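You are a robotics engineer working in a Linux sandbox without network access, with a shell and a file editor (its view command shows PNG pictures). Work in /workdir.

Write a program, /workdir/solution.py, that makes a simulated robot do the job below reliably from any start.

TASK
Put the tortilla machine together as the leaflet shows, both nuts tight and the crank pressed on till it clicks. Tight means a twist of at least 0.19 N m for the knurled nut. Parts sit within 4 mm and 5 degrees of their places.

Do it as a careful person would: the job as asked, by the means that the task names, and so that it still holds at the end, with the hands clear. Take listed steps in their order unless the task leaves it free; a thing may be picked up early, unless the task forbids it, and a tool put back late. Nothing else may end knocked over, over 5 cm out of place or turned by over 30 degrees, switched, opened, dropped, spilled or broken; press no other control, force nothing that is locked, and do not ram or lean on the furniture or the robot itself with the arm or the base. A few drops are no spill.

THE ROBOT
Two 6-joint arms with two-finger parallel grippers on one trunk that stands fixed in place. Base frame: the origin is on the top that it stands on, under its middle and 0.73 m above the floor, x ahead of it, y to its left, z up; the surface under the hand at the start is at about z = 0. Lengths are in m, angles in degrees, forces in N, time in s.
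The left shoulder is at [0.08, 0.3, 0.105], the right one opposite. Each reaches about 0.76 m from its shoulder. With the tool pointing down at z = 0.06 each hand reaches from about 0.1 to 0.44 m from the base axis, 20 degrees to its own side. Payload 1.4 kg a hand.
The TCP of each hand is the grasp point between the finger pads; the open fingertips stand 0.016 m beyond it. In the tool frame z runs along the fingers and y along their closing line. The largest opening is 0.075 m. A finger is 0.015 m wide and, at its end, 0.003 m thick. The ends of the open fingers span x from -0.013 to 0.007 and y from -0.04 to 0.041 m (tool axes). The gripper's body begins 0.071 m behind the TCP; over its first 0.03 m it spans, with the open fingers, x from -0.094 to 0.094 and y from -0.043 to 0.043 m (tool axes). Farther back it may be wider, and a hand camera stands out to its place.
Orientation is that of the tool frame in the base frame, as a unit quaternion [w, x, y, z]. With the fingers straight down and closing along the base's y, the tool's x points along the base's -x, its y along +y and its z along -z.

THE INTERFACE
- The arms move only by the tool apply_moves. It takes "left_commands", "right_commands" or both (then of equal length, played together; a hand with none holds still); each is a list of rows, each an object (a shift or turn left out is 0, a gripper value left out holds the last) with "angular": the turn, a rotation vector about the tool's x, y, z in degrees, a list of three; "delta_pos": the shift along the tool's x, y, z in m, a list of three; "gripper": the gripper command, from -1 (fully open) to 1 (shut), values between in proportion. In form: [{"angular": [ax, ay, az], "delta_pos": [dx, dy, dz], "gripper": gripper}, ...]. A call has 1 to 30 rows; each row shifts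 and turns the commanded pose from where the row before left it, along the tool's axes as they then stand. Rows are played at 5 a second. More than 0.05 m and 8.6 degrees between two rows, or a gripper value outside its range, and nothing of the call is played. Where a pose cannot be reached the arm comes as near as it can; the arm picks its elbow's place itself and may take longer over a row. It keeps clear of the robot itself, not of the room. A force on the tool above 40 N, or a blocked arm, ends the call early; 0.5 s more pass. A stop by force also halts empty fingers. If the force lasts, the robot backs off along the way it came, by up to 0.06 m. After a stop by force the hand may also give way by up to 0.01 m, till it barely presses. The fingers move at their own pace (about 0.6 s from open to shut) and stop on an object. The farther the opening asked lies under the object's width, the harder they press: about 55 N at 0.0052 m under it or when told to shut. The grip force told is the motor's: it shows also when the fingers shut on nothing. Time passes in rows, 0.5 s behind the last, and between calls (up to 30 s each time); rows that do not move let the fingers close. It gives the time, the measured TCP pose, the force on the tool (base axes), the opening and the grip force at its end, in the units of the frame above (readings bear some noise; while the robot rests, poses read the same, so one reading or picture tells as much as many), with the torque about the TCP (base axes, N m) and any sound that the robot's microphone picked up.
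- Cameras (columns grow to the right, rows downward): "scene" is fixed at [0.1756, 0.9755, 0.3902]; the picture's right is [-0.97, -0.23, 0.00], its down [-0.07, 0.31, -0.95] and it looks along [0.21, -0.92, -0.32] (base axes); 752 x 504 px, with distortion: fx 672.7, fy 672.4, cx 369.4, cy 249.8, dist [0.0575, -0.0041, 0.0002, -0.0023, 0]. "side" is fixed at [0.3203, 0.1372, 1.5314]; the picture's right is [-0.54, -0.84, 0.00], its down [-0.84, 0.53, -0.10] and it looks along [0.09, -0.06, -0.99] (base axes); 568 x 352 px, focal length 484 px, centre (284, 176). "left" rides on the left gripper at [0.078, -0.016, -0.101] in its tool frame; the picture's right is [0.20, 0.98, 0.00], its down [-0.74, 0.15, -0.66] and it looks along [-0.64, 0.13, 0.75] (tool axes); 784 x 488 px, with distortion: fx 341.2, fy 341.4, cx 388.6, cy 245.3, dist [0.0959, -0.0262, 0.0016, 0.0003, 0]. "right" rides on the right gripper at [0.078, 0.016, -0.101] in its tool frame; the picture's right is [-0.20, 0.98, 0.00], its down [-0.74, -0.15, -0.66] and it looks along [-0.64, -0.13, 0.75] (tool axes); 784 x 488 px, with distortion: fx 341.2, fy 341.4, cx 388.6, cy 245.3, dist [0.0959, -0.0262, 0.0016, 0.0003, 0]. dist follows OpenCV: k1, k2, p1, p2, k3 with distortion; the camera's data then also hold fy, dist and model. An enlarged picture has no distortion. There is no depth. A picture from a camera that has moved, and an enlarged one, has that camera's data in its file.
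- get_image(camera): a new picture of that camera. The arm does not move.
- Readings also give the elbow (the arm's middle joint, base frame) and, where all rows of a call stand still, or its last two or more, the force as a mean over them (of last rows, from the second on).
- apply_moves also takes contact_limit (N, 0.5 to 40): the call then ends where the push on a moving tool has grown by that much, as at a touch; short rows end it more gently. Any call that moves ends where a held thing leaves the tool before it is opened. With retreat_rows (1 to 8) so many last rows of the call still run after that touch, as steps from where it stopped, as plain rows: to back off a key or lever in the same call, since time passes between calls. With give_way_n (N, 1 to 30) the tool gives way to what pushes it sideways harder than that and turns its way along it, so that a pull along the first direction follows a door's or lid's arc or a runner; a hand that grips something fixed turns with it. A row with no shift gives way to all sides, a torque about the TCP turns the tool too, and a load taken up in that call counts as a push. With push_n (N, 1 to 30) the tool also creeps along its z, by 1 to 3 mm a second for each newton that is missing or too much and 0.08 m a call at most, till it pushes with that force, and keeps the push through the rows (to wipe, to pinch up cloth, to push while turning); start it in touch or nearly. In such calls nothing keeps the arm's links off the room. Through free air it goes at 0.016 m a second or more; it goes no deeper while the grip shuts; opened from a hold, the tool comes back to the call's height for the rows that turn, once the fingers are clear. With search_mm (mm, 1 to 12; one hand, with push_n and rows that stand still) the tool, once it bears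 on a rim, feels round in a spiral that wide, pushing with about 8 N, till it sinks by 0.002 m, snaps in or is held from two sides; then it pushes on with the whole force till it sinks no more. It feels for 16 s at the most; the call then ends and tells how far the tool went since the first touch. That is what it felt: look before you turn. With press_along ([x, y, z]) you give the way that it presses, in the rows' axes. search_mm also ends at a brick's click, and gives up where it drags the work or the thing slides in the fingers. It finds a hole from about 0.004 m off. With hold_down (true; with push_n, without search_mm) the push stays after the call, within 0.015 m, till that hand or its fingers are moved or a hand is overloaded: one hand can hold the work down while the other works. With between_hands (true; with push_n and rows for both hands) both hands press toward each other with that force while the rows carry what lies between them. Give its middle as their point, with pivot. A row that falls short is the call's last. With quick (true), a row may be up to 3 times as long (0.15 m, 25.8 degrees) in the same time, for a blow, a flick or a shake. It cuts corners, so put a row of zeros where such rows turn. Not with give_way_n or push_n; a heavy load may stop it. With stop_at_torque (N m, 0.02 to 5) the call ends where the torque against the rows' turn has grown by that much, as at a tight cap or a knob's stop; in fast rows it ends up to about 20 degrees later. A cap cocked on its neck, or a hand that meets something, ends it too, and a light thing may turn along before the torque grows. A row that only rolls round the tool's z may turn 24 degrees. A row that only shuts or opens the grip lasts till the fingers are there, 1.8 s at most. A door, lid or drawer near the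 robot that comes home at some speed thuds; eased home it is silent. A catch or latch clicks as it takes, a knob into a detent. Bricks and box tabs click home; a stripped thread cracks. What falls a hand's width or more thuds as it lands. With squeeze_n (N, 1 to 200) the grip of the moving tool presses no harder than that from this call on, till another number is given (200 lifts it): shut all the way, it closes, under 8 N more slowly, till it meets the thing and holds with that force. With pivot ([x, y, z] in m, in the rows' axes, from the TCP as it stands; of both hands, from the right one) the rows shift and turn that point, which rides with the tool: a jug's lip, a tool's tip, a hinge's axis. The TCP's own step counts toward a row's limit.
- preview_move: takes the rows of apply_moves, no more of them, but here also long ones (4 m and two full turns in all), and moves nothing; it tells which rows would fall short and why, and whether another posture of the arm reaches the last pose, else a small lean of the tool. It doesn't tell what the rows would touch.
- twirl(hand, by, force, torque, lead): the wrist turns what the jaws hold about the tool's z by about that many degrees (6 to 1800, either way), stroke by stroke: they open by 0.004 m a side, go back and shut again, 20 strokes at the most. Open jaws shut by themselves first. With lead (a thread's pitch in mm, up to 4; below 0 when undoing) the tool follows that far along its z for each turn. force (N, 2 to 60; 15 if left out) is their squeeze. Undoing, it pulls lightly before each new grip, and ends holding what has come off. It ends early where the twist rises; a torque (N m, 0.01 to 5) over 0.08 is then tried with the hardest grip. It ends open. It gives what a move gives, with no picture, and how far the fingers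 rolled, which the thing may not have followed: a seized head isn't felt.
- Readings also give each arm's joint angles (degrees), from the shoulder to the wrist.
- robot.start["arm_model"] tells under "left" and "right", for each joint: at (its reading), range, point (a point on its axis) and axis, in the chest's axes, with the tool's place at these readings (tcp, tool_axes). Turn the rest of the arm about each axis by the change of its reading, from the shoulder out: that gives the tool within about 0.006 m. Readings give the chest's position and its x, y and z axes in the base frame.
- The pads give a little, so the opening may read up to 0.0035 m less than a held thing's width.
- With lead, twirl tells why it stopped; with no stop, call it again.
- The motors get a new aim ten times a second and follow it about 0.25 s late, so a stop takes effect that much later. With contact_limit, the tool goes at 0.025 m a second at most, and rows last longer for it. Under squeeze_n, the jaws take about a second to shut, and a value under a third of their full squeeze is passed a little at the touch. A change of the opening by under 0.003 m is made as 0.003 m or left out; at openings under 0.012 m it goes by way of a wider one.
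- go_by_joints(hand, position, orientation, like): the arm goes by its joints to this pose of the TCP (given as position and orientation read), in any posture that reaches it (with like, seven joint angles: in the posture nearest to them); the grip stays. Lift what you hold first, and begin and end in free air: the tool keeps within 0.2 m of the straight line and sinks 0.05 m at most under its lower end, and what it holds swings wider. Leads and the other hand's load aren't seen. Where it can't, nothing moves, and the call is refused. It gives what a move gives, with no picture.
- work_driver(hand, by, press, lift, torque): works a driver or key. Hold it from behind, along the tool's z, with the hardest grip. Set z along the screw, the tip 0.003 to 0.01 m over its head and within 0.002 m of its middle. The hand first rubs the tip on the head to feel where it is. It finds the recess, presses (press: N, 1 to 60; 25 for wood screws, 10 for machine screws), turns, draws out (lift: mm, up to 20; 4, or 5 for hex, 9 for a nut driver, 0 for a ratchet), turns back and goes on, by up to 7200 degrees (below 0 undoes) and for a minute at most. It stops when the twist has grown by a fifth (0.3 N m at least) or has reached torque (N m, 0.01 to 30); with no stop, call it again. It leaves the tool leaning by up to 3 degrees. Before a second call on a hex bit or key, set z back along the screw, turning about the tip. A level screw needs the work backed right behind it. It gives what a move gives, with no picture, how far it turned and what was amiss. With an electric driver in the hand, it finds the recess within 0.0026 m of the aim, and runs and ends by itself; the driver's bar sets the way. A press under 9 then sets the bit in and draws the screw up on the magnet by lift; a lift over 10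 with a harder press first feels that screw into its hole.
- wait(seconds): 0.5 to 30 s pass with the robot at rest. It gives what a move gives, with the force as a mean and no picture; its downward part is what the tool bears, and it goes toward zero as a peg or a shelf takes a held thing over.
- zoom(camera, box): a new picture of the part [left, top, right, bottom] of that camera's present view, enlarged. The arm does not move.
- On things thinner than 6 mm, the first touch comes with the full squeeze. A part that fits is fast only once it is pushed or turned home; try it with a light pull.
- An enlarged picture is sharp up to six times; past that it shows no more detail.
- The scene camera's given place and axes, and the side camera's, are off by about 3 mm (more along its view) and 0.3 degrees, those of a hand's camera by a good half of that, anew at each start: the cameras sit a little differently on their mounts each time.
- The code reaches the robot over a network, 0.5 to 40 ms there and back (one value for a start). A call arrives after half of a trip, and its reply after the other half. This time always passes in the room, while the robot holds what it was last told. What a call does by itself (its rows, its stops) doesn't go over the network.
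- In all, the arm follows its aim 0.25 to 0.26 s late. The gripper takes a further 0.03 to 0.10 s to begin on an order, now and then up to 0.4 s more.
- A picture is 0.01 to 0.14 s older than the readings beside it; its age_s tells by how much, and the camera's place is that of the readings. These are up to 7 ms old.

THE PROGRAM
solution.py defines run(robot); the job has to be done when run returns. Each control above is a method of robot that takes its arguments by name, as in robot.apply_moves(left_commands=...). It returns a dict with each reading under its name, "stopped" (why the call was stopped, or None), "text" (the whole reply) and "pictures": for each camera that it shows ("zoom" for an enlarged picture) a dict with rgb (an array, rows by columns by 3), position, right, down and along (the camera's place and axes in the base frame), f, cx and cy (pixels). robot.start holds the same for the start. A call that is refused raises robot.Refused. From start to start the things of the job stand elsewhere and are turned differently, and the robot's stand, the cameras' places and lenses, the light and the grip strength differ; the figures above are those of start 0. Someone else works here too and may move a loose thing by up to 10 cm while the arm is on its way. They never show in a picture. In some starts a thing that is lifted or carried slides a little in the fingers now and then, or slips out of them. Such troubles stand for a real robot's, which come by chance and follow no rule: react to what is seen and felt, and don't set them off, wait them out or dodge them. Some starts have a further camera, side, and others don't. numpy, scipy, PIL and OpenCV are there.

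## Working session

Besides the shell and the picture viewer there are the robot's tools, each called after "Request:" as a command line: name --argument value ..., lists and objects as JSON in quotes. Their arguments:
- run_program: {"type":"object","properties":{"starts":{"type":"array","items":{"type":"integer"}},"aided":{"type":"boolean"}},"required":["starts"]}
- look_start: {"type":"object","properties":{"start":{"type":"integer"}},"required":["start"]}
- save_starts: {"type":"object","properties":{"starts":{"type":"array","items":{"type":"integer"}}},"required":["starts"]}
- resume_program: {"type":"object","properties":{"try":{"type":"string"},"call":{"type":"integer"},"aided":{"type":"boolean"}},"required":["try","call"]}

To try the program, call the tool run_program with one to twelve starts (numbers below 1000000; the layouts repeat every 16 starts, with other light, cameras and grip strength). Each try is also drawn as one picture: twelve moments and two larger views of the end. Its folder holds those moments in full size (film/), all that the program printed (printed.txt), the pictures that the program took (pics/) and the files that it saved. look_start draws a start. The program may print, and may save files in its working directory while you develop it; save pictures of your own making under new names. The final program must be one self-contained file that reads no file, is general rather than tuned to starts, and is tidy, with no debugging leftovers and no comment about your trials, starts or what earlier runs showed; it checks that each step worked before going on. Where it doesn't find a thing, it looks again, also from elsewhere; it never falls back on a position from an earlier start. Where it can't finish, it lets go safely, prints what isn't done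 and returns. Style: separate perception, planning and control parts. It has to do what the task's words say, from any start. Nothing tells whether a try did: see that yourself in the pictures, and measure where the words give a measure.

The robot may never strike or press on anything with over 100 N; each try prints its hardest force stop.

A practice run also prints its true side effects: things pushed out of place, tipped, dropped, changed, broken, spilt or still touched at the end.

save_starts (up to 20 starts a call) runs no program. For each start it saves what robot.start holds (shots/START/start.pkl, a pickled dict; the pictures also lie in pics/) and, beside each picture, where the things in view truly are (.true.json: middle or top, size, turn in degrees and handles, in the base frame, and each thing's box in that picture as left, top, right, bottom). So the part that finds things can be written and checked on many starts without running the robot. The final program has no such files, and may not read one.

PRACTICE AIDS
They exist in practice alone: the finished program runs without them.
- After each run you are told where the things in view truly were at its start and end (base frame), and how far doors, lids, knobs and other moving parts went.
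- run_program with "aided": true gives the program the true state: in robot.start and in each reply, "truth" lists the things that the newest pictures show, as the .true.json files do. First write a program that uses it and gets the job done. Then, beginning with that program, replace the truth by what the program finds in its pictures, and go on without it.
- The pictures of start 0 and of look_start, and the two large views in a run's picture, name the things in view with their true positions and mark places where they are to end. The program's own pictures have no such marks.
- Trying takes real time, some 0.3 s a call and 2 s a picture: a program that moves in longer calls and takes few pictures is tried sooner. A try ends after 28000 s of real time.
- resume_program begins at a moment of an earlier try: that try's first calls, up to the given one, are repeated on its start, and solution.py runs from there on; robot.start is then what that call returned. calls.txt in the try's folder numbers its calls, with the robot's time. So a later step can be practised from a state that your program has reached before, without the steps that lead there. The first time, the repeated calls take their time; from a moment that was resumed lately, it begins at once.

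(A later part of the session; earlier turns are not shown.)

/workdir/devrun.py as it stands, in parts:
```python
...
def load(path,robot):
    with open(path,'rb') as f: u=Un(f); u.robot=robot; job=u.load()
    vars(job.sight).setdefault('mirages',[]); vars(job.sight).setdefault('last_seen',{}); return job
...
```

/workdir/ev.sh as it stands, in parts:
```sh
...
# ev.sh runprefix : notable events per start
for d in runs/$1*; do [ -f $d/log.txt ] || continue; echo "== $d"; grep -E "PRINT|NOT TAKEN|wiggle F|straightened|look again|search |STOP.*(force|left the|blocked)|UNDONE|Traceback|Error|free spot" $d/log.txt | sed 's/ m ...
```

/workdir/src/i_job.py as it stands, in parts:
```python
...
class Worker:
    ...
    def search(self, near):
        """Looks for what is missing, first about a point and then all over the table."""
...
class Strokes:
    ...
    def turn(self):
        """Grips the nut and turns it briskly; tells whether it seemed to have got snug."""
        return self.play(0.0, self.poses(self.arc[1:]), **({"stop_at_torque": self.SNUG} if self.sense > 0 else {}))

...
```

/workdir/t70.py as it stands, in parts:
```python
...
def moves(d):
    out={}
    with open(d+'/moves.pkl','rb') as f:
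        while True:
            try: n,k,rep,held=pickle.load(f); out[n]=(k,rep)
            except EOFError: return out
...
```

```bash
cd /workdir
echo == 813; awk '/DONE bearing bar/{c++} c>=2' runs/036_start813/log.txt | grep -v KEY | sed 's/; the commanded.*//' | cut -c1-170 | grep -v -E " pull |stroke" | head -70; echo == 808; grep -v KEY runs/036_start808/log.txt | sed 's/; the commanded.*//' | cut -c1-170 | awk '/does not get tight/{print NR}'; grep -v KEY runs/036_start808/log.txt | sed 's/; the commanded.*//' | cut -c1-170 | grep -B14 -A6 "does not get tight"
```

```text
== 813
[166 270s] DONE bearing bar (-0.9 68.6 86.4|-0.2 0.1 0.2)
[166 270s] == checkpoint bearing bar cpu 82 mem 327
[169 278s]  look l nut merit 0.79  moved (3.3 -2.0 -0.5|-0.1 0.1 -0.5) at (-103.6 267.7 -0.1|-0.0 -1.5 -7.8) s(0.6 0.5 0.5|0.9 0.8 4.1) fram 0.63/1282
[171 279s]  look l nut merit 0.79  moved (-0.0 0.2 -0.4|-0.1 0.3 -0.9) at (-103.6 267.9 -0.5|-0.1 -1.2 -8.7) s(0.5 0.4 0.5|0.8 0.7 3.5) fram 0.63/992
[171 279s] approach nut left c0.4 rel0.0 w24.8 (-0.1 0.0 20.7|-8.9 -169.8 -0.8) 
[174 284s]  fingers l 0.0 -> 23.5 F 54.9
[176 286s]  look l nut merit 0.67  moved (-0.0 1.2 -0.3|0.6 0.4 0.1) at (-102.3 268.6 27.3|0.4 -1.3 -8.9) s(0.6 0.6 0.7|0.9 1.0 1.2) fram 0.61/1087
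[179 294s]  look l nut merit 0.74  moved (0.3 -0.5 -1.3|-0.6 0.4 0.1) at (1.0 69.1 136.8|0.9 1.2 -150.4) s(0.4 0.3 0.5|0.9 0.9 1.2) fram 0.66/1972
[183 299s]  look l nut merit 0.76  moved (0.4 0.3 -0.1|0.1 0.2 -0.1) at (-0.6 68.8 126.6|0.3 -0.1 -150.0) s(0.4 0.3 0.5|0.8 0.8 1.2) fram 0.68/1977
[185 301s]  lower 7.0->-1.0: 1.4 [-1. -1.  4.]
[187 302s]  look l nut merit 0.84  moved (0.5 0.5 -0.5|-0.0 0.1 -0.1) at (-0.5 66.6 120.6|-0.4 -0.2 -150.2) s(0.3 0.2 0.5|0.8 0.8 1.2) fram 0.70/2074
[190 305s]  look l nut merit 0.05 NOT TAKEN moved (-0.0 0.0 0.0|-0.0 -0.0 0.0) at (-0.4 66.6 119.2|-0.4 -0.2 -150.1) s(1.1 1.0 1.1|1.7 1.7 1.9) fram 0.74/1573
[191 309s]  lookout True [30. -2. 95. 68. 75. 30.]
[192 309s]  look r nut merit 0.03 NOT TAKEN moved (-0.0 0.0 0.0|-0.0 -0.0 0.0) at (-0.4 66.6 119.2|-0.4 -0.2 -150.1) s(1.1 1.0 1.1|1.7 1.7 1.9) bear 0.83/651
[193 313s] PRINT nut: the nut is not where it was
[193 313s] FAILED nut 
[193 313s] == checkpoint nut cpu 86 mem 327
[193 313s] look again nut
[194 317s]  lookout True [ 40.  -2.  95.  68.  75. -60.]
[195 317s]  look l nut merit 0.09 NOT TAKEN moved (-0.1 -0.1 -0.1|0.0 -0.0 0.0) at (-0.4 66.7 119.1|-0.4 -0.3 -150.1) s(3.2 3.2 5.1|3.4 3.4 3.6) bear 0.85/822
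[197 327s]  lookout True [40.  8. 81. 84. 75. 60.]
[198 327s]  look r nut merit 0.01 NOT TAKEN moved (-0.0 0.0 0.0|-0.0 -0.0 -0.0) at (-0.4 66.7 119.2|-0.4 -0.3 -150.1) s(3.2 3.2 5.1|3.4 3.4 3.6) fram 0.62/1170
[202 341s]  look l nut merit 0.81  moved (-0.1 -1.4 -0.0|-0.1 0.0 -0.2) at (163.8 272.9 9.0|0.3 -0.4 -3.8) s(0.6 0.6 0.3|0.5 0.4 3.0) -
[204 342s]  look l nut merit 0.82  moved (-0.1 0.1 -0.1|-0.1 -0.0 -0.3) at (163.8 273.0 8.9|0.2 -0.5 -4.2) s(0.6 0.6 0.3|0.4 0.4 2.7) -
[204 342s] approach nut left c0.8 rel0.0 w24.8 (0.1 0.1 20.7|-146.0 -94.8 -12.8) 
[208 349s]  fingers l 0.0 -> 22.4 F 55.3
[210 350s]  look l nut merit 0.74  moved (-0.6 -0.8 -2.2|-0.1 0.0 0.0) at (162.5 273.0 33.0|0.2 -0.6 -4.2) s(1.1 1.2 0.7|1.0 1.0 1.2) -
[212 354s]  look l nut merit 0.76  moved (-0.5 0.1 -1.7|0.0 0.8 0.2) at (-1.0 67.4 137.0|0.3 0.1 -29.7) s(0.3 0.4 0.6|0.9 0.9 1.2) fram 0.70/1860
[216 360s]  look l nut merit 0.81  moved (-0.2 -0.7 -0.1|-0.4 0.1 -0.1) at (-0.6 68.2 126.1|-0.4 0.2 -30.4) s(0.3 0.3 0.5|0.8 0.8 1.2) fram 0.72/1951
[218 362s]  lower 7.0->-1.0: 2.8 [-1. -1.  3.]
[222 374s]  wiggle False
[224 374s]  look l nut merit 0.79  moved (-0.2 -0.2 0.5|0.1 0.2 0.0) at (2.2 72.8 123.2|0.9 -0.2 -29.7) s(0.3 0.3 0.5|0.8 0.8 1.2) fram 0.72/1963
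[226 380s]  lookout True [ 50. -19. 110.  85.  90.  30.]
[229 384s]  look l nut merit 0.80  moved (0.4 -0.2 -0.5|-0.2 -0.0 -0.0) at (0.8 68.8 127.0|-0.4 0.1 -29.9) s(0.3 0.3 0.5|0.8 0.8 1.2) fram 0.73/1879
[230 384s]  look r nut merit 0.38  moved (0.1 0.3 0.8|-0.0 -0.0 0.0) at (1.0 69.0 127.8|-0.4 0.1 -29.9) s(0.7 0.9 0.5|0.8 0.8 1.2) fram 0.64/1281
[233 388s]  look l nut merit 0.79  moved (-0.1 -0.4 -0.5|0.0 0.1 0.0) at (0.2 69.3 126.5|0.1 0.1 -29.9) s(0.3 0.3 0.4|0.7 0.7 1.2) fram 0.72/1933
[234 388s]  look r nut merit 0.38  moved (-0.0 0.3 0.7|0.1 0.0 -0.0) at (0.4 69.6 127.2|0.1 0.2 -29.9) s(0.7 0.8 0.5|0.8 0.8 1.2) fram 0.65/1306
[237 393s]  look l nut merit 0.81  moved (-0.1 0.1 -0.8|-0.1 -0.0 0.0) at (-0.1 68.3 125.8|-0.2 0.1 -30.0) s(0.3 0.3 0.4|0.7 0.7 1.2) fram 0.73/1899
[238 393s]  look r nut merit 0.41  moved (-0.0 0.2 0.6|-0.0 0.0 -0.0) at (-0.1 68.5 126.4|-0.2 0.1 -30.0) s(0.7 0.9 0.5|0.7 0.7 1.2) fram 0.64/1303
[240 395s]  lower 7.0->-1.0: 0.1 [ 3. -4.  5.]
[242 396s]  look l nut merit 0.76  moved (-0.1 -0.8 -0.5|-0.0 0.1 -0.1) at (-0.5 67.1 119.0|-0.5 0.2 -30.1) s(0.2 0.3 0.4|0.7 0.7 1.2) fram 0.72/1958
[245 400s]  look l nut merit 0.73  moved (-0.1 0.2 -0.2|0.1 0.0 0.1) at (-0.4 67.3 119.0|-0.4 0.1 -30.0) s(0.4 0.4 0.7|1.3 1.3 1.9) fram 0.74/1775
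[249 415s]  look l nut merit 0.81  moved (-0.2 0.3 0.5|-0.3 0.2 0.3) at (-0.4 67.7 119.5|-0.6 0.4 -29.7) s(0.3 0.3 0.3|1.0 1.0 1.8) bear 0.84/746
[257 442s]  look l nut merit 0.80  moved (-0.0 0.1 -0.1|-0.0 -0.1 0.0) at (-0.4 67.8 118.0|-0.6 0.3 -29.7) s(0.2 0.3 0.3|0.8 0.8 1.8) bear 0.83/821
[264 466s]  look l nut merit 0.78  moved (-0.0 0.2 -0.1|0.1 0.1 0.2) at (-0.3 67.9 116.5|-0.5 0.4 -29.5) s(0.2 0.2 0.3|0.7 0.7 1.7) bear 0.82/831
[271 494s]  look l nut merit 0.77  moved (-0.0 0.1 -0.0|0.1 0.0 0.2) at (-0.3 68.1 115.0|-0.4 0.4 -29.3) s(0.2 0.2 0.3|0.6 0.7 1.7) bear 0.83/822
[274 502s]  look l nut merit 0.80  moved (-0.0 0.1 -0.1|0.0 0.1 0.1) at (-0.3 68.2 114.4|-0.3 0.4 -29.2) s(0.2 0.2 0.3|0.6 0.6 1.6) bear 0.84/802
[277 510s]  look l nut merit 0.78  moved (-0.0 0.1 -0.1|0.0 -0.0 0.2) at (-0.2 68.3 113.9|-0.3 0.4 -29.0) s(0.2 0.2 0.3|0.6 0.6 1.6) bear 0.82/836
[280 518s]  look l nut merit 0.77  moved (-0.0 0.1 -0.1|0.1 0.0 0.0) at (-0.2 68.3 113.3|-0.2 0.4 -29.0) s(0.2 0.2 0.3|0.5 0.6 1.6) bear 0.83/826
[283 528s]  look l nut merit 0.75  moved (-0.0 0.1 -0.0|0.1 0.0 0.1) at (-0.2 68.4 112.9|-0.2 0.4 -28.9) s(0.2 0.2 0.3|0.5 0.5 1.5) bear 0.83/827
[284 530s] STOP apply_moves stopped in row 3 (left hand): the torque grew by the amount asked
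[286 533s]  fingers l 0.0 -> 23.0 F 54.6
[287 537s] STOP apply_moves stopped in row 11 (left hand): the torque grew by the amount asked
[291 560s] STOP apply_moves stopped in row 13 (left hand): the held thing left the tool
[291 560s] PRINT nut: the left hand was stopped (stopped in row 13 (left hand): the held thing left the tool
[291 560s] FAILED nut (-0.2 68.4 112.9|-0.2 0.4 -28.9)
[291 560s] == checkpoint nut cpu 98 mem 327
[293 565s]  look l nut merit 0.80  moved (-0.0 0.1 -0.2|0.1 -0.0 0.3) at (-0.1 68.5 112.7|-0.1 0.4 -28.6) s(0.1 0.2 0.3|0.5 0.5 1.5) bear 0.85/763
[295 569s] STOP apply_moves stopped in row 3 (left hand): the torque grew by the amount asked
[297 572s]  fingers l 0.0 -> 23.8 F 55.2
[298 573s] STOP apply_moves stopped in row 4 (left hand): the torque grew by the amount asked
[299 575s] STOP apply_moves stopped in row 4 (left hand): the torque grew by the amount asked
[299 575s] pull_tight True
[302 578s]  look l bearing bar merit 0.86  moved (-0.1 -0.0 0.0|0.0 0.0 0.0) at (-0.8 68.0 86.6|-0.1 0.2 0.4) s(0.2 0.3 0.2|0.3 0.2 0.4) whit 0.89/300
[304 582s]  look l bearing bar merit 0.81  moved (-0.1 -0.1 0.0|-0.1 -0.1 -0.0) at (-0.9 67.9 86.6|-0.2 0.1 0.4) s(0.2 0.2 0.1|0.3 0.2 0.3) blue 0.78/1040
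[306 586s]  look l bearing bar merit 0.84  moved (0.0 0.0 0.1|0.1 -0.0 -0.1) at (-0.8 68.0 86.7|-0.2 0.1 0.3) s(0.1 0.2 0.1|0.3 0.1 0.2) nut 0.76/288
[306 586s] screwed ['(-0.1 -68.3 86.4|0.6 -0.2 -0.3)', '(-0.8 68.0 86.7|-0.2 0.1 0.3)']
[306 586s]  misfit 0.25
[309 595s]  look l nut merit 0.79  moved (0.0 0.0 -0.1|0.0 -0.0 -0.0) at (-0.2 68.0 113.4|0.0 0.4 -28.4) s(0.1 0.1 0.2|0.4 0.4 1.4) bear 0.83/741
[310 595s] PROBE start left (108.0, 0.12)
== 808
505
[579 1626s]  stroke 15 [0.0, 0.9, 0.5] [-0.02, 0.0, -0.03] 31.6 lag (0.4 1.8 -3.2|0.3 0.1 0.2)
[580 1626s]  look r nut merit 0.89  moved (-0.0 0.0 0.3|0.0 -0.0 0.1) at (-0.9 -66.8 113.3|-0.6 -0.5 -42.1) s(0.2 0.1 0.3|0.4 0.4 1.1) fram 0.70/2196
[581 1628s] STOP apply_moves stopped in row 4 (right hand): the torque grew by the amount asked
[581 1628s]  stroke 15 [-1.0, -0.2, -0.4] [0.03, 0.0, -0.1] 22.2 lag (0.0 0.0 0.0|0.0 0.0 0.0)
[582 1631s]  stroke 9 [1.2, 0.7, 1.0] [-0.01, 0.02, -0.01] 32.2 lag (-0.0 -0.1 -1.5|-0.1 0.1 0.1)
[583 1632s]  fingers r 0.0 -> 23.8 F 52.4
[584 1639s]  pull 30 False [-0.04, 0.13, 0.58] q6 -55.2 22.4
[585 1645s]  pull 30 False [0.02, 0.18, 0.18] q6 -26.3 23.6
[586 1652s]  pull 30 False [0.08, 0.24, 0.65] q6 -1.6 22.8
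[587 1659s]  pull 30 False [0.04, -0.01, 0.02] q6 27.1 23.2
[588 1663s] STOP apply_moves stopped in row 13 (right hand): the torque grew by the amount asked
[588 1663s]  pull 30 True [0.09, -0.01, -0.03] q6 36.5 22.0
[588 1663s] pull_tight False
[589 1667s]  stroke 16 [-0.7, 0.7, 1.0] [-0.06, 0.02, -0.04] 32.0 lag (0.5 -0.2 0.3|-0.0 -0.3 0.1)
[589 1667s] PRINT nut: the nut does not get tight
[589 1667s] FAILED nut (-0.9 -66.8 112.9|-0.6 -0.5 -42.1)
[589 1667s] == checkpoint nut cpu 123 mem 327
[589 1667s] PRINT nut: no free way for the right hand
[589 1667s] FAILED nut (-0.9 -66.8 112.9|-0.6 -0.5 -42.1)
[589 1667s] == checkpoint nut cpu 124 mem 327
[589 1667s] PRINT nut: no free way for the right hand
```

```bash
cd /workdir && for d in runs/036_*; do echo "== $d"; grep -h -E "screwed|misfit|straighten|pinched|FAILED hopper|DONE hopper" $d/log.txt | sed -e 's/^\[[0-9]* [0-9]*s\] //' | cut -c1-130; done; awk '/DONE lid/{f=1} f' runs/036_start803/log.txt | grep -v KEY | cut -c1-170 | head -12; grep survey runs/036_start803/log.txt | head -1 | cut -c1-600
```

```text
== runs/036_start125
== runs/036_start803
screwed ['(-0.0 -68.3 86.4|-0.1 0.2 -0.6)', '(0.2 68.1 86.9|0.4 0.1 0.2)']
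 misfit 0.30
screwed ['(0.1 -68.5 86.9|-0.6 0.0 -0.5)', '(0.5 68.3 86.8|0.3 0.1 0.2)']
 misfit 0.30
DONE hopper (2.8 -2.8 103.9|-0.2 -0.8 -0.3)
== runs/036_start806
screwed ['(-0.2 -69.1 86.2|-0.2 -0.2 -0.1)', '(0.7 69.0 86.6|-0.6 0.1 -0.4)']
 misfit 0.42
screwed ['(-0.2 -69.1 86.2|-0.2 -0.2 -0.1)', '(0.7 69.2 86.5|0.2 -0.3 -0.6)']
 misfit 0.40
== runs/036_start807
screwed ['(0.5 -68.3 86.4|-0.1 0.1 0.2)', '(0.2 68.0 86.5|0.3 -0.2 0.0)']
 misfit 0.10
== runs/036_start808
screwed ['(-0.0 -69.3 86.4|-0.2 -0.0 0.2)', '(0.2 67.9 86.5|0.2 -0.1 -0.3)']
 misfit 0.18
== runs/036_start809
screwed ['(0.2 -68.2 86.4|0.1 0.0 -0.3)', '(0.2 69.4 86.7|0.3 -0.2 0.2)']
 misfit 0.38
screwed ['(0.3 -68.5 86.8|-0.5 0.2 -0.1)', '(0.3 69.1 86.5|-0.0 0.2 0.4)']
 misfit 0.84
DONE hopper (0.5 0.7 105.2|0.1 -0.0 0.1)
== runs/036_start810
== runs/036_start812
screwed ['(0.3 -67.0 86.3|1.0 0.1 0.3)', '(0.3 68.5 86.9|0.5 -0.2 0.2)']
 misfit 0.28
screwed ['(0.4 -68.0 86.7|-0.7 -0.2 0.4)', '(0.5 68.3 86.6|0.5 -0.2 0.2)']
 misfit 0.47
screwed ['(0.4 -68.2 86.6|-0.9 -0.2 0.4)', '(0.5 68.3 86.6|0.5 -0.2 0.1)']
 misfit 0.49
screwed ['(0.4 -68.1 86.7|-1.0 -0.2 0.4)', '(0.5 68.3 86.5|0.5 -0.1 0.1)']
 misfit 0.52
screwed ['(0.3 -68.1 86.5|-0.9 -0.2 0.2)', '(0.5 68.3 86.5|0.5 -0.1 0.1)']
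 misfit 0.43
screwed ['(0.3 -68.3 86.5|-1.1 -0.2 0.4)', '(0.5 68.3 86.5|0.5 -0.2 0.1)']
 misfit 0.44
screwed ['(0.3 -68.2 86.5|-1.2 -0.3 0.3)', '(0.5 68.3 86.4|0.5 -0.1 0.1)']
 misfit 0.48
== runs/036_start813
screwed ['(-0.1 -68.3 86.4|0.6 -0.2 -0.3)', '(-0.8 68.0 86.7|-0.2 0.1 0.3)']
 misfit 0.25
[569 1238s] DONE lid (0.8 -1.3 148.7|1.9 -1.2 179.9)
[569 1238s] == checkpoint lid cpu 133 mem 327
[572 1245s]  look r slide merit 0.78  moved (1.3 -8.3 -0.8|-0.0 0.3 -0.3) at (-5.5 -260.5 10.0|0.1 -0.1 3.1) s(1.3 1.1 0.6|0.4 0.3 0.3) -
[574 1246s]  look r slide merit 0.84  moved (-0.0 0.2 -0.1|-0.1 0.0 -0.0) at (-5.5 -260.3 9.8|0.0 -0.1 3.0) s(1.3 1.1 0.5|0.3 0.2 0.3) -
[576 1248s]  look r slide merit 0.82  moved (-0.1 0.1 -0.2|-0.0 -0.0 -0.0) at (-5.6 -260.2 9.6|0.0 -0.1 3.0) s(1.3 1.1 0.4|0.3 0.2 0.3) -
[576 1248s] approach slide right c0.0 rel0.0 w5.8 (-59.0 -2.0 28.5|-127.3 127.3 0.0) 
[580 1254s]  fingers r 0.0 -> 5.4 F 58.5
[582 1256s]  look r slide merit 0.80  moved (-0.1 1.5 0.2|0.2 -0.2 -0.1) at (-7.0 -260.6 36.4|-0.0 -0.1 3.0) s(1.7 1.6 0.8|0.4 0.4 0.4) -
[584 1263s]  look r slide merit 0.73  moved (2.5 2.2 -1.5|0.1 0.7 -0.7) at (-130.6 2.8 18.0|-0.5 0.4 -0.4) s(0.3 0.4 0.4|0.3 0.3 0.2) fram 0.68/942
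[589 1270s]  look r slide merit 0.72  moved (-1.2 0.9 0.3|-0.3 0.1 -0.1) at (-119.3 -0.8 17.3|-0.5 0.1 -0.2) s(0.3 0.3 0.4|0.3 0.3 0.2) fram 0.67/898
[592 1274s]  look r slide merit 0.72  moved (0.2 0.3 0.2|-0.0 0.1 -0.1) at (-118.6 -0.5 21.7|-0.2 0.1 0.1) s(0.2 0.3 0.4|0.3 0.2 0.2) fram 0.70/947
[595 1279s]  look r slide merit 0.73  moved (-0.7 0.3 -0.0|-0.0 0.0 -0.0) at (-119.8 -1.3 19.0|-0.3 0.4 0.1) s(0.2 0.3 0.4|0.3 0.2 0.2) fram 0.69/924
[38 48s] survey frame [ 0  2 -1] 1; whit [2 2 1] 0; blue [2 3 1] 0; bar [3 2 0] 1; bar [2 2 0] 1; guard [3 2 0] 0; hopper [-2 -3 -1] 1; lid [-10  -2   0] 2; slide [-4  6  3] 0; nut [ 2  2 -1] 0; nut [ 1  2 -1] 0; crank [-4 -2  0] 1; board [-4 -2  0] 1; board [2 2 0] 1 rack [-9. -7.]
```

```bash
cd /workdir && grep -l thud runs/036_*/log.txt; grep thud runs/036_*/log.txt; cat crop.py | head -20; ls runs/036_start813/pics | sed -n '1,400p' | grep -E "^(18[0-9]|19[0-2])" | tr '\n' ' '; python - <<'EOF'
import pickle,numpy as np
with open('runs/036_start813/moves.pkl','rb') as f:
    while True:
        try: n,k,rep,held=pickle.load(f)
        except EOFError: break
        if 180<=n<=190 or 239<=n<=245:
            rows=k['left_commands']; print(n,len(rows),np.round(np.sum([r.get('delta_pos',[0,0,0]) for r in rows],0)*1e3,1),[round(r['gripper'],2) for r in rows if 'gripper' in r],rep['left_position'],rep['left_contact_force'],rep['left_opening'],rep['left_gripper_force'],rep.get('heard'))
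EOF
```

```text
runs/036_start803/log.txt
runs/036_start803/log.txt:[261 452s] SOUND ['heard: thud']
runs/036_start803/log.txt:[261 452s] KEY heard thud
"""crop.py run call:x0,y0,x1,y1[:o] ... (coordinates as in the overlay; o = overlay instead of raw)"""
import sys,cv2,numpy as np,glob,os
def pictures(run):
    calls=[l.split() for l in open('/workdir/runs/%s/calls.txt'%run)]; ns=[int(c[0]) for c in calls if c[3]=='get_image']
    fs=sorted((f for f in glob.glob('/workdir/runs/%s/pics/*.png'%run) if not os.path.basename(f).startswith('000')),key=lambda f:int(os.path.basename(f).split('_')[0]))
    return dict(zip(ns[-len(fs):],fs))
ims=[]; box=None
for a in sys.argv[1:]:
    if '_start' in a or a=='rp': run=a; continue
    f,*b=a.split(':')
    if b and ',' in b[0]: box=list(map(int,b[0].split(',')))
    x0,y0,x1,y1=box
    im=(cv2.imread('runs/%s/ov/%04d.jpg'%(run,int(f))) if 'o' in b else cv2.imread(pictures(run)[int(f)])[::-1,::-1])[y0:y1,x0:x1]
    s=min(500/im.shape[1],400/im.shape[0]); im=cv2.resize(im,None,fx=s,fy=s,interpolation=cv2.INTER_CUBIC); cv2.putText(im,f,(5,20),0,0.6,(255,0,255),2); ims.append(im)
H,W=max(i.shape[0] for i in ims),max(i.shape[1] for i in ims); ims=[np.pad(i,((0,H-i.shape[0]),(0,W-i.shape[1]),(0,0))) for i in ims]
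while len(ims)>3 and len(ims)%3: ims.append(ims[0]*0)
cv2.imwrite('v/a.jpg',np.vstack([np.hstack(ims[i:i+3]) for i in range(0,len(ims),3)]))
183_left.json 183_left.png 186_left.json 186_left.png 189_left.json 189_left.png 192_right.json 192_right.png 180 7 [-0.2 -2.5 -0.8] [] [0.3229, 0.0901, 0.1602] [0.5, -1.9, 0.0] 0.0235 55.1 None
181 2 [-1.4 -1.1  9.2] [] [0.3229, 0.0916, 0.1505] [1.0, -2.3, 0.7] 0.0235 55.4 None
182 7 [-1.   0.4  0.3] [] [0.3222, 0.0913, 0.1511] [-0.5, 1.0, -0.1] 0.0235 55.3 None
184 2 [-0.2 -0.3  6.8] [] [0.3225, 0.0904, 0.1466] [-1.0, 0.1, -0.4] 0.0235 54.9 None
185 2 [-0.7 -0.3  3.7] [] [0.3227, 0.0898, 0.1452] [-0.9, -1.2, 3.7] 0.0235 55.5 None
186 2 [-0.2  1.4 -4.8] [] [0.3227, 0.0895, 0.1452] [1.1, -2.3, 1.9] 0.0235 55.1 None
188 4 [-0.8 -0.4  1. ] [0.05] [0.3222, 0.0893, 0.1456] [-0.2, 0.9, 0.5] 0.0356 0.0 None
189 5 [ -0.7   2.8 -31.9] [] [0.3171, 0.0871, 0.1772] [-0.5, 2.6, -2.6] 0.0356 0.1 None
239 2 [-1.9  0.1  4.5] [] [0.3216, 0.0899, 0.148] [0.6, -1.5, 0.5] 0.0224 55.2 None
240 2 [-0.8 -0.4  3.6] [] [0.3212, 0.0893, 0.1446] [3.1, -3.7, 4.7] 0.0221 55.1 None
241 2 [-0.3  0.9 -1.9] [] [0.322, 0.09, 0.1447] [2.0, -4.2, 2.7] 0.0221 54.8 None
243 4 [-0.  -0.6  1. ] [0.05] [0.3212, 0.0903, 0.1452] [0.2, -0.9, 0.5] 0.0361 0.1 None
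244 5 [ -1.3   2.1 -32.2] [] [0.3151, 0.0861, 0.1761] [-1.0, 1.8, -2.6] 0.0361 0.1 None
```

```bash
cd /workdir && python crop.py 036_start813 183:200,60,560,400:o 187:o 190:o 183 187 190
```

```text
(no output)
```

View /workdir/v/a.jpg

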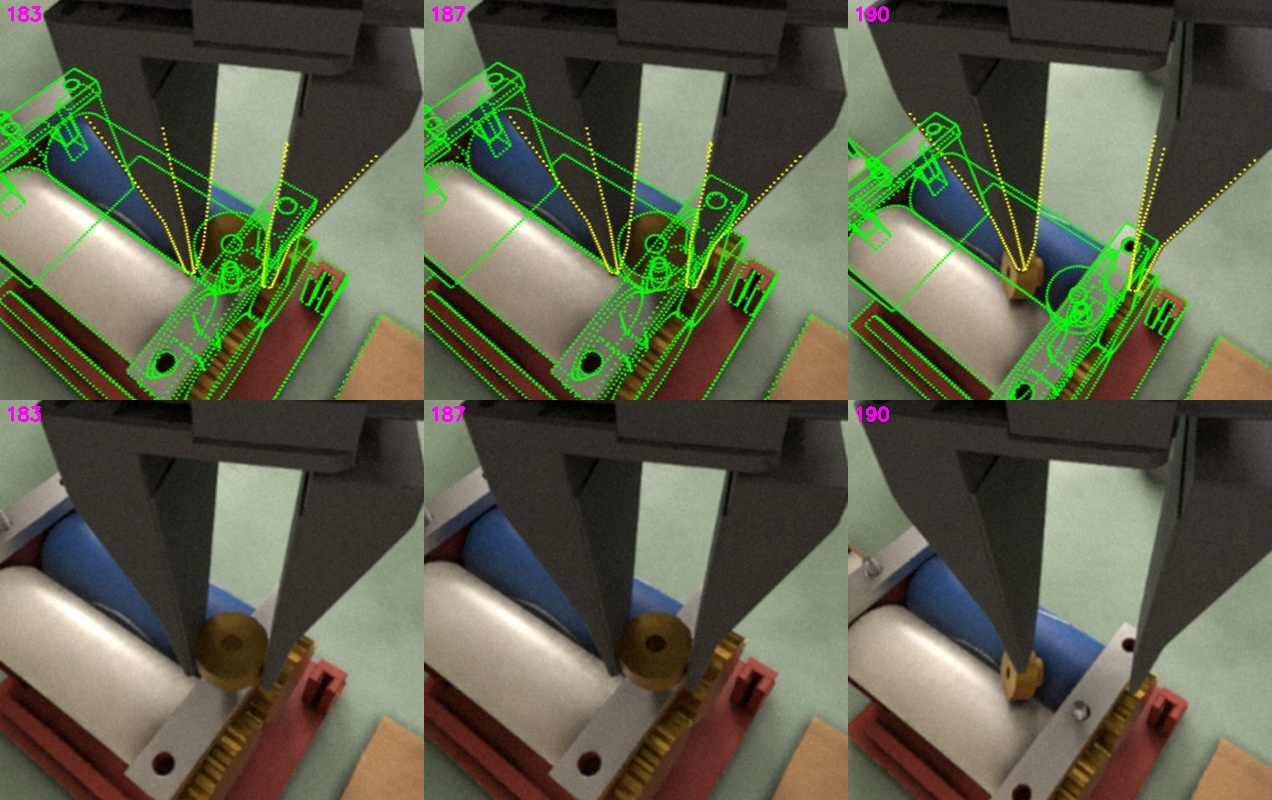

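```bash
cd /workdir && cat > t74.py <<'EOF'
import re,glob,numpy as np
out=[]
for d in sorted(glob.glob('runs/03[0-6]_*')+glob.glob('runs/02[6-9]_*')):
    try: L=open(d+'/log.txt').read().split('\n')
    except OSError: continue
    for i,l in enumerate(L):
        m=re.search(r'lower 7.0->(-?[\d.]+): (-?[\d.]+) (\[.*\])',l)
        if m:
            nxt=[x for x in L[i+1:i+6] if 'KEY' not in x]
            at=[re.search(r' at \((\S+) (\S+) (\S+)\|',x) for x in nxt if 'look' in x and 'nut' in x and 'NOT' not in x]
            out.append((float(m[2]),d[5:],m[3],'wiggle' in nxt[0] and nxt[0].split()[-1],[(float(a[1]),round(abs(float(a[2]))-68.1,1),float(a[3])) for a in at[:2]]))
out.sort(); print(len(out)); print(np.round(np.percentile([o[0] for o in out],[0,10,25,50,75,90]),1))
for o in out[-42:]: print(*o)
EOF
python t74.py
```

```text
108
[-1.7 -0.6 -0.2  1.   2.7  3.3]
2.0 036_start809 [ 2. -3.  2.] False [(0.0, -0.3, 121.1), (-0.2, -0.7, 118.1)]
2.1 027_start63 [ 0. -1.  2.] True [(0.2, -0.6, 118.3), (0.0, -1.0, 118.0)]
2.1 035_start801 [ 1. -1.  4.] False [(7.8, 3.2, 120.8), (0.3, -0.6, 126.5)]
2.1 035_start805 [ 2. -2.  5.] True [(-0.8, -0.7, 118.2), (-0.6, -0.2, 118.4)]
2.2 033_start111 [-1. -0.  1.] True [(-0.0, 0.2, 118.3), (0.2, 0.1, 118.2)]
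2.2 036_start812 [1. 1. 3.] True [(-1.1, 0.6, 117.8), (-1.0, 0.3, 118.2)]
2.3 027_start53 [ 1. -3.  4.] True [(-1.5, -0.5, 117.9), (-1.0, -0.2, 118.3)]
2.4 035_start801 [ 1. -0.  4.] False [(1.5, -0.5, 122.3), (-0.1, -0.4, 126.3)]
2.5 027_start49 [ 2. -1.  6.] True [(-0.5, -0.1, 119.5), (-0.2, 0.3, 118.0)]
2.5 033_start115 [ 1. -1.  2.] True [(-0.4, -0.5, 118.2), (-0.2, -0.7, 118.1)]
2.6 033_start117 [-0. -1.  3.] True [(-0.8, -1.1, 118.1), (-0.8, -0.7, 118.1)]
2.6 036_start803 [1. 1. 4.] True [(-0.6, 0.4, 118.5), (-0.7, 0.7, 117.6)]
2.7 027_start46 [2. 1. 3.] True []
2.7 029_start73 [ 2. -0.  2.] True [(-0.1, 0.3, 118.7), (-0.2, 0.4, 118.6)]
2.7 033_start112 [ 1. -2.  1.] True [(-0.4, -0.8, 118.3), (-0.4, -0.8, 118.4)]
2.7 036_start125 [ 0. -3.  3.] True [(-1.0, -1.0, 118.1), (-0.9, -0.6, 118.3)]
2.8 026_start43 [ 1. -1.  4.] True [(-0.8, 0.3, 118.4), (-0.7, 0.1, 118.9)]
2.8 035_start811 [0. 0. 2.] True [(-0.4, 0.2, 118.7), (-0.6, -0.2, 118.9)]
2.8 036_start813 [-1. -1.  3.] False [(2.2, 4.7, 123.2), (0.8, 0.7, 127.0)]
2.9 027_start55 [ 3. -2.  5.] True [(0.5, -0.7, 120.1), (0.6, -0.9, 118.4)]
2.9 029_start70 [2. 1. 3.] True [(1.1, -1.0, 118.4), (1.0, -0.9, 118.2)]
3.0 028_start67 [ 1. -2.  6.] True [(-0.8, -1.3, 118.5), (-0.7, -0.9, 118.8)]
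3.0 035_start804 [ 0. -2.  5.] True [(-0.5, -1.0, 118.7), (-0.5, -0.3, 118.9)]
3.2 027_start49 [ 2. -2.  4.] True [(-0.4, -1.2, 118.5), (-0.4, -1.1, 118.2)]
3.3 026_start35 [ 1. -3.  3.] True [(-1.0, -0.5, 118.1), (-0.8, -0.6, 118.1)]
3.3 026_start43 [ 0. -1.  5.] True [(-0.5, -0.9, 118.7), (-0.7, -1.0, 118.8)]
3.3 027_start46 [2. 2. 5.] True []
3.3 028_start81 [ 2. -1.  2.] False [(0.4, 0.3, 122.4), (0.5, 0.4, 126.6)]
3.3 029_start66 [ 3. -1.  4.] False [(-0.2, -0.1, 122.4)]
3.3 033_start109 [ 3. -2.  4.] True [(-0.4, -0.6, 118.8), (-0.3, -0.7, 118.5)]
3.3 035_start815 [2. 3. 3.] True [(0.0, -0.7, 118.6), (-0.1, -0.8, 118.9)]
3.4 029_start76 [-2. -0.  0.] True [(-0.5, -1.0, 118.8), (-0.5, -0.7, 119.1)]
3.4 033_start115 [ 2. -1.  2.] True [(-0.5, 0.2, 118.8), (-0.5, 0.1, 118.5)]
3.5 027_start46 [0. 2. 4.] True []
3.5 027_start46 [1. 1. 3.] True []
3.5 035_start801 [ 6. -5.  5.] True [(-0.3, -1.2, 118.3), (-0.4, -1.3, 117.9)]
3.6 033_start113 [ 2. -2.  3.] True [(-0.6, -0.8, 118.6), (-0.6, -0.4, 118.4)]
3.6 035_start811 [-0. -2.  4.] True [(-0.5, -0.9, 119.3), (-0.4, -1.0, 118.9)]
3.7 033_start117 [ 2. -3.  3.] True [(-0.1, 0.1, 119.1), (-0.1, 0.3, 118.9)]
3.8 029_start76 [ 1. -1.  3.] True [(-0.5, -1.0, 120.4), (-0.5, -1.0, 118.7)]
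4.0 036_start807 [ 5. -5.  5.] True [(-0.4, -0.7, 119.1), (-0.5, -0.8, 118.7)]
5.8 028_start71 [ 0. -1.  1.] True [(-0.0, -0.3, 120.4)]
```

```bash
cd /workdir && sed -i 's/for o in out\[-42:\]/for o in out[22:68]/' t74.py && python t74.py
```

```text
108
[-1.7 -0.6 -0.2  1.   2.7  3.3]
-0.3 028_start81 [-0.  0. -0.] False [(-0.2, 0.5, 119.0), (-0.3, 0.5, 118.1)]
-0.3 033_start110 [-0.  0. -0.] False [(0.1, 0.0, 118.3), (-0.1, -0.1, 118.6)]
-0.3 033_start112 [-1.  0. -1.] False [(0.6, -0.7, 118.6), (0.8, -0.8, 118.6)]
-0.3 033_start116 [ 0. -1.  2.] False [(-0.5, -0.7, 118.9), (-0.3, -0.6, 119.1)]
-0.3 035_start803 [ 2. -1.  1.] False [(1.0, -0.7, 117.9), (0.7, -0.6, 118.3)]
-0.2 026_start36 [ 0. -2.  1.] False [(-0.6, -0.8, 119.0), (-0.4, -0.3, 119.0)]
-0.2 032_start4809 [1. 2. 1.] False [(0.4, -0.2, 119.0), (0.3, -0.3, 118.8)]
-0.2 035_start801 [ 2. -5.  4.] False [(-0.5, -1.2, 118.6), (-0.6, -0.6, 118.2)]
-0.2 036_start810 [ 0. -1.  2.] False [(-0.7, 0.5, 118.2), (-0.5, 0.4, 118.2)]
-0.1 033_start114 [ 0. -1.  1.] False [(0.6, 1.1, 119.3), (0.0, 1.1, 118.4)]
-0.1 035_start800 [ 3. -4.  1.] False [(0.1, 0.2, 118.9), (0.3, 0.2, 118.6)]
-0.0 031_start1603 [1. 0. 1.] False [(-0.0, 0.0, 119.2), (-0.2, 0.1, 118.2)]
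-0.0 032_start4814 [-1.  1.  3.] False [(0.4, 0.2, 119.1), (0.4, 0.2, 118.9)]
0.1 026_start35 [ 1. -0.  2.] False [(-0.1, -1.0, 118.8), (-0.1, -0.6, 119.1)]
0.1 029_start70 [-0.  0. -0.] False [(0.3, -0.3, 119.2), (0.9, -0.2, 119.0)]
0.1 029_start78 [0. 0. 1.] False [(0.4, 0.6, 119.5), (-0.4, 0.0, 118.6)]
0.1 036_start813 [ 3. -4.  5.] False [(-0.5, -1.0, 119.0), (-0.4, -0.8, 119.0)]
0.2 028_start71 [ 1. -3.  3.] False [(0.5, -0.8, 119.2), (0.5, -0.8, 118.7)]
0.2 033_start116 [ 2. -1.  1.] False [(0.1, 0.1, 119.3), (0.4, 0.3, 119.1)]
0.2 035_start804 [ 2. -3.  2.] False [(0.2, 0.3, 119.0), (0.5, 0.8, 118.6)]
0.2 035_start811 [-3. -4. -3.] False [(25.3, 16.6, 78.6)]
0.2 035_start815 [2. 1. 0.] False [(0.9, 0.5, 118.4), (0.8, 0.5, 118.5)]
0.4 036_start807 [ 3. -2.  2.] False [(-0.4, 0.4, 118.5), (-0.3, 0.5, 118.5)]
0.5 026_start32 [ 0. -1.  0.] False [(0.5, -0.8, 119.5), (0.8, -0.9, 118.3)]
0.5 033_start113 [ 2. -2.  0.] False [(-0.3, 0.1, 119.5), (0.3, 0.3, 118.8)]
0.6 032_start1603 [ 0. -2.  1.] False [(-1.1, -1.2, 119.2)]
0.7 027_start63 [ 3. -4.  1.] False [(-0.1, 0.1, 119.5), (0.4, 0.5, 119.1)]
0.7 028_start67 [ 1. -0.  1.] False [(-0.7, -0.7, 119.6), (-0.6, -1.0, 118.4)]
0.7 031_start4812 [ 2. -2.  2.] False [(-0.0, -0.7, 119.6), (0.3, -0.3, 118.6)]
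0.8 035_start805 [ 4. -4.  3.] False [(0.1, 0.1, 119.1), (0.1, 0.4, 119.0)]
0.9 033_start114 [ 1. -0.  1.] False [(1.8, -0.1, 120.7), (1.3, -0.6, 117.9)]
0.9 035_start802 [ 5. -2.  2.] False [(0.6, -0.2, 120.0), (0.7, -0.3, 118.8)]
1.0 036_start808 [ 1. -3.  0.] False [(-0.1, 0.1, 119.4), (0.3, 0.5, 119.0)]
1.2 029_start66 [ 2. -1.  1.] False [(0.3, 0.1, 121.3), (0.7, 0.8, 118.0)]
1.2 035_start802 [ 1. -1.  1.] False [(-0.2, 0.4, 120.6), (-0.6, -0.1, 118.6)]
1.2 036_start806 [-0. -1.  0.] False [(-0.5, -0.1, 120.6), (-0.2, -0.2, 119.2)]
1.3 028_start79 [ 0.  4. -1.] False [(-0.3, 0.2, 120.9), (0.2, 0.1, 118.6)]
1.4 036_start813 [-1. -1.  4.] False [(-0.5, -1.5, 120.6)]
1.5 027_start53 [ 0. -1.  2.] False [(-0.3, -0.6, 120.7), (-0.5, -0.6, 118.6)]
1.5 036_start803 [0. 1. 0.] False [(0.2, 0.4, 121.3), (-0.5, 0.4, 117.9)]
1.8 032_start4814 [-0.  0.  2.] False [(0.4, 0.3, 121.6), (-0.2, 0.1, 119.0)]
1.9 027_start55 [ 1. -2.  1.] False [(0.4, -0.2, 121.2), (0.1, 0.4, 118.8)]
1.9 035_start803 [ 0. -1.  2.] False [(-0.6, -0.4, 121.5), (-0.4, -0.6, 118.4)]
2.0 035_start800 [ 2. -0.  2.] True [(-0.1, 0.2, 118.4), (-0.1, 0.2, 118.6)]
2.0 036_start809 [ 2. -3.  2.] False [(0.0, -0.3, 121.1), (-0.2, -0.7, 118.1)]
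2.1 027_start63 [ 0. -1.  2.] True [(0.2, -0.6, 118.3), (0.0, -1.0, 118.0)]
```

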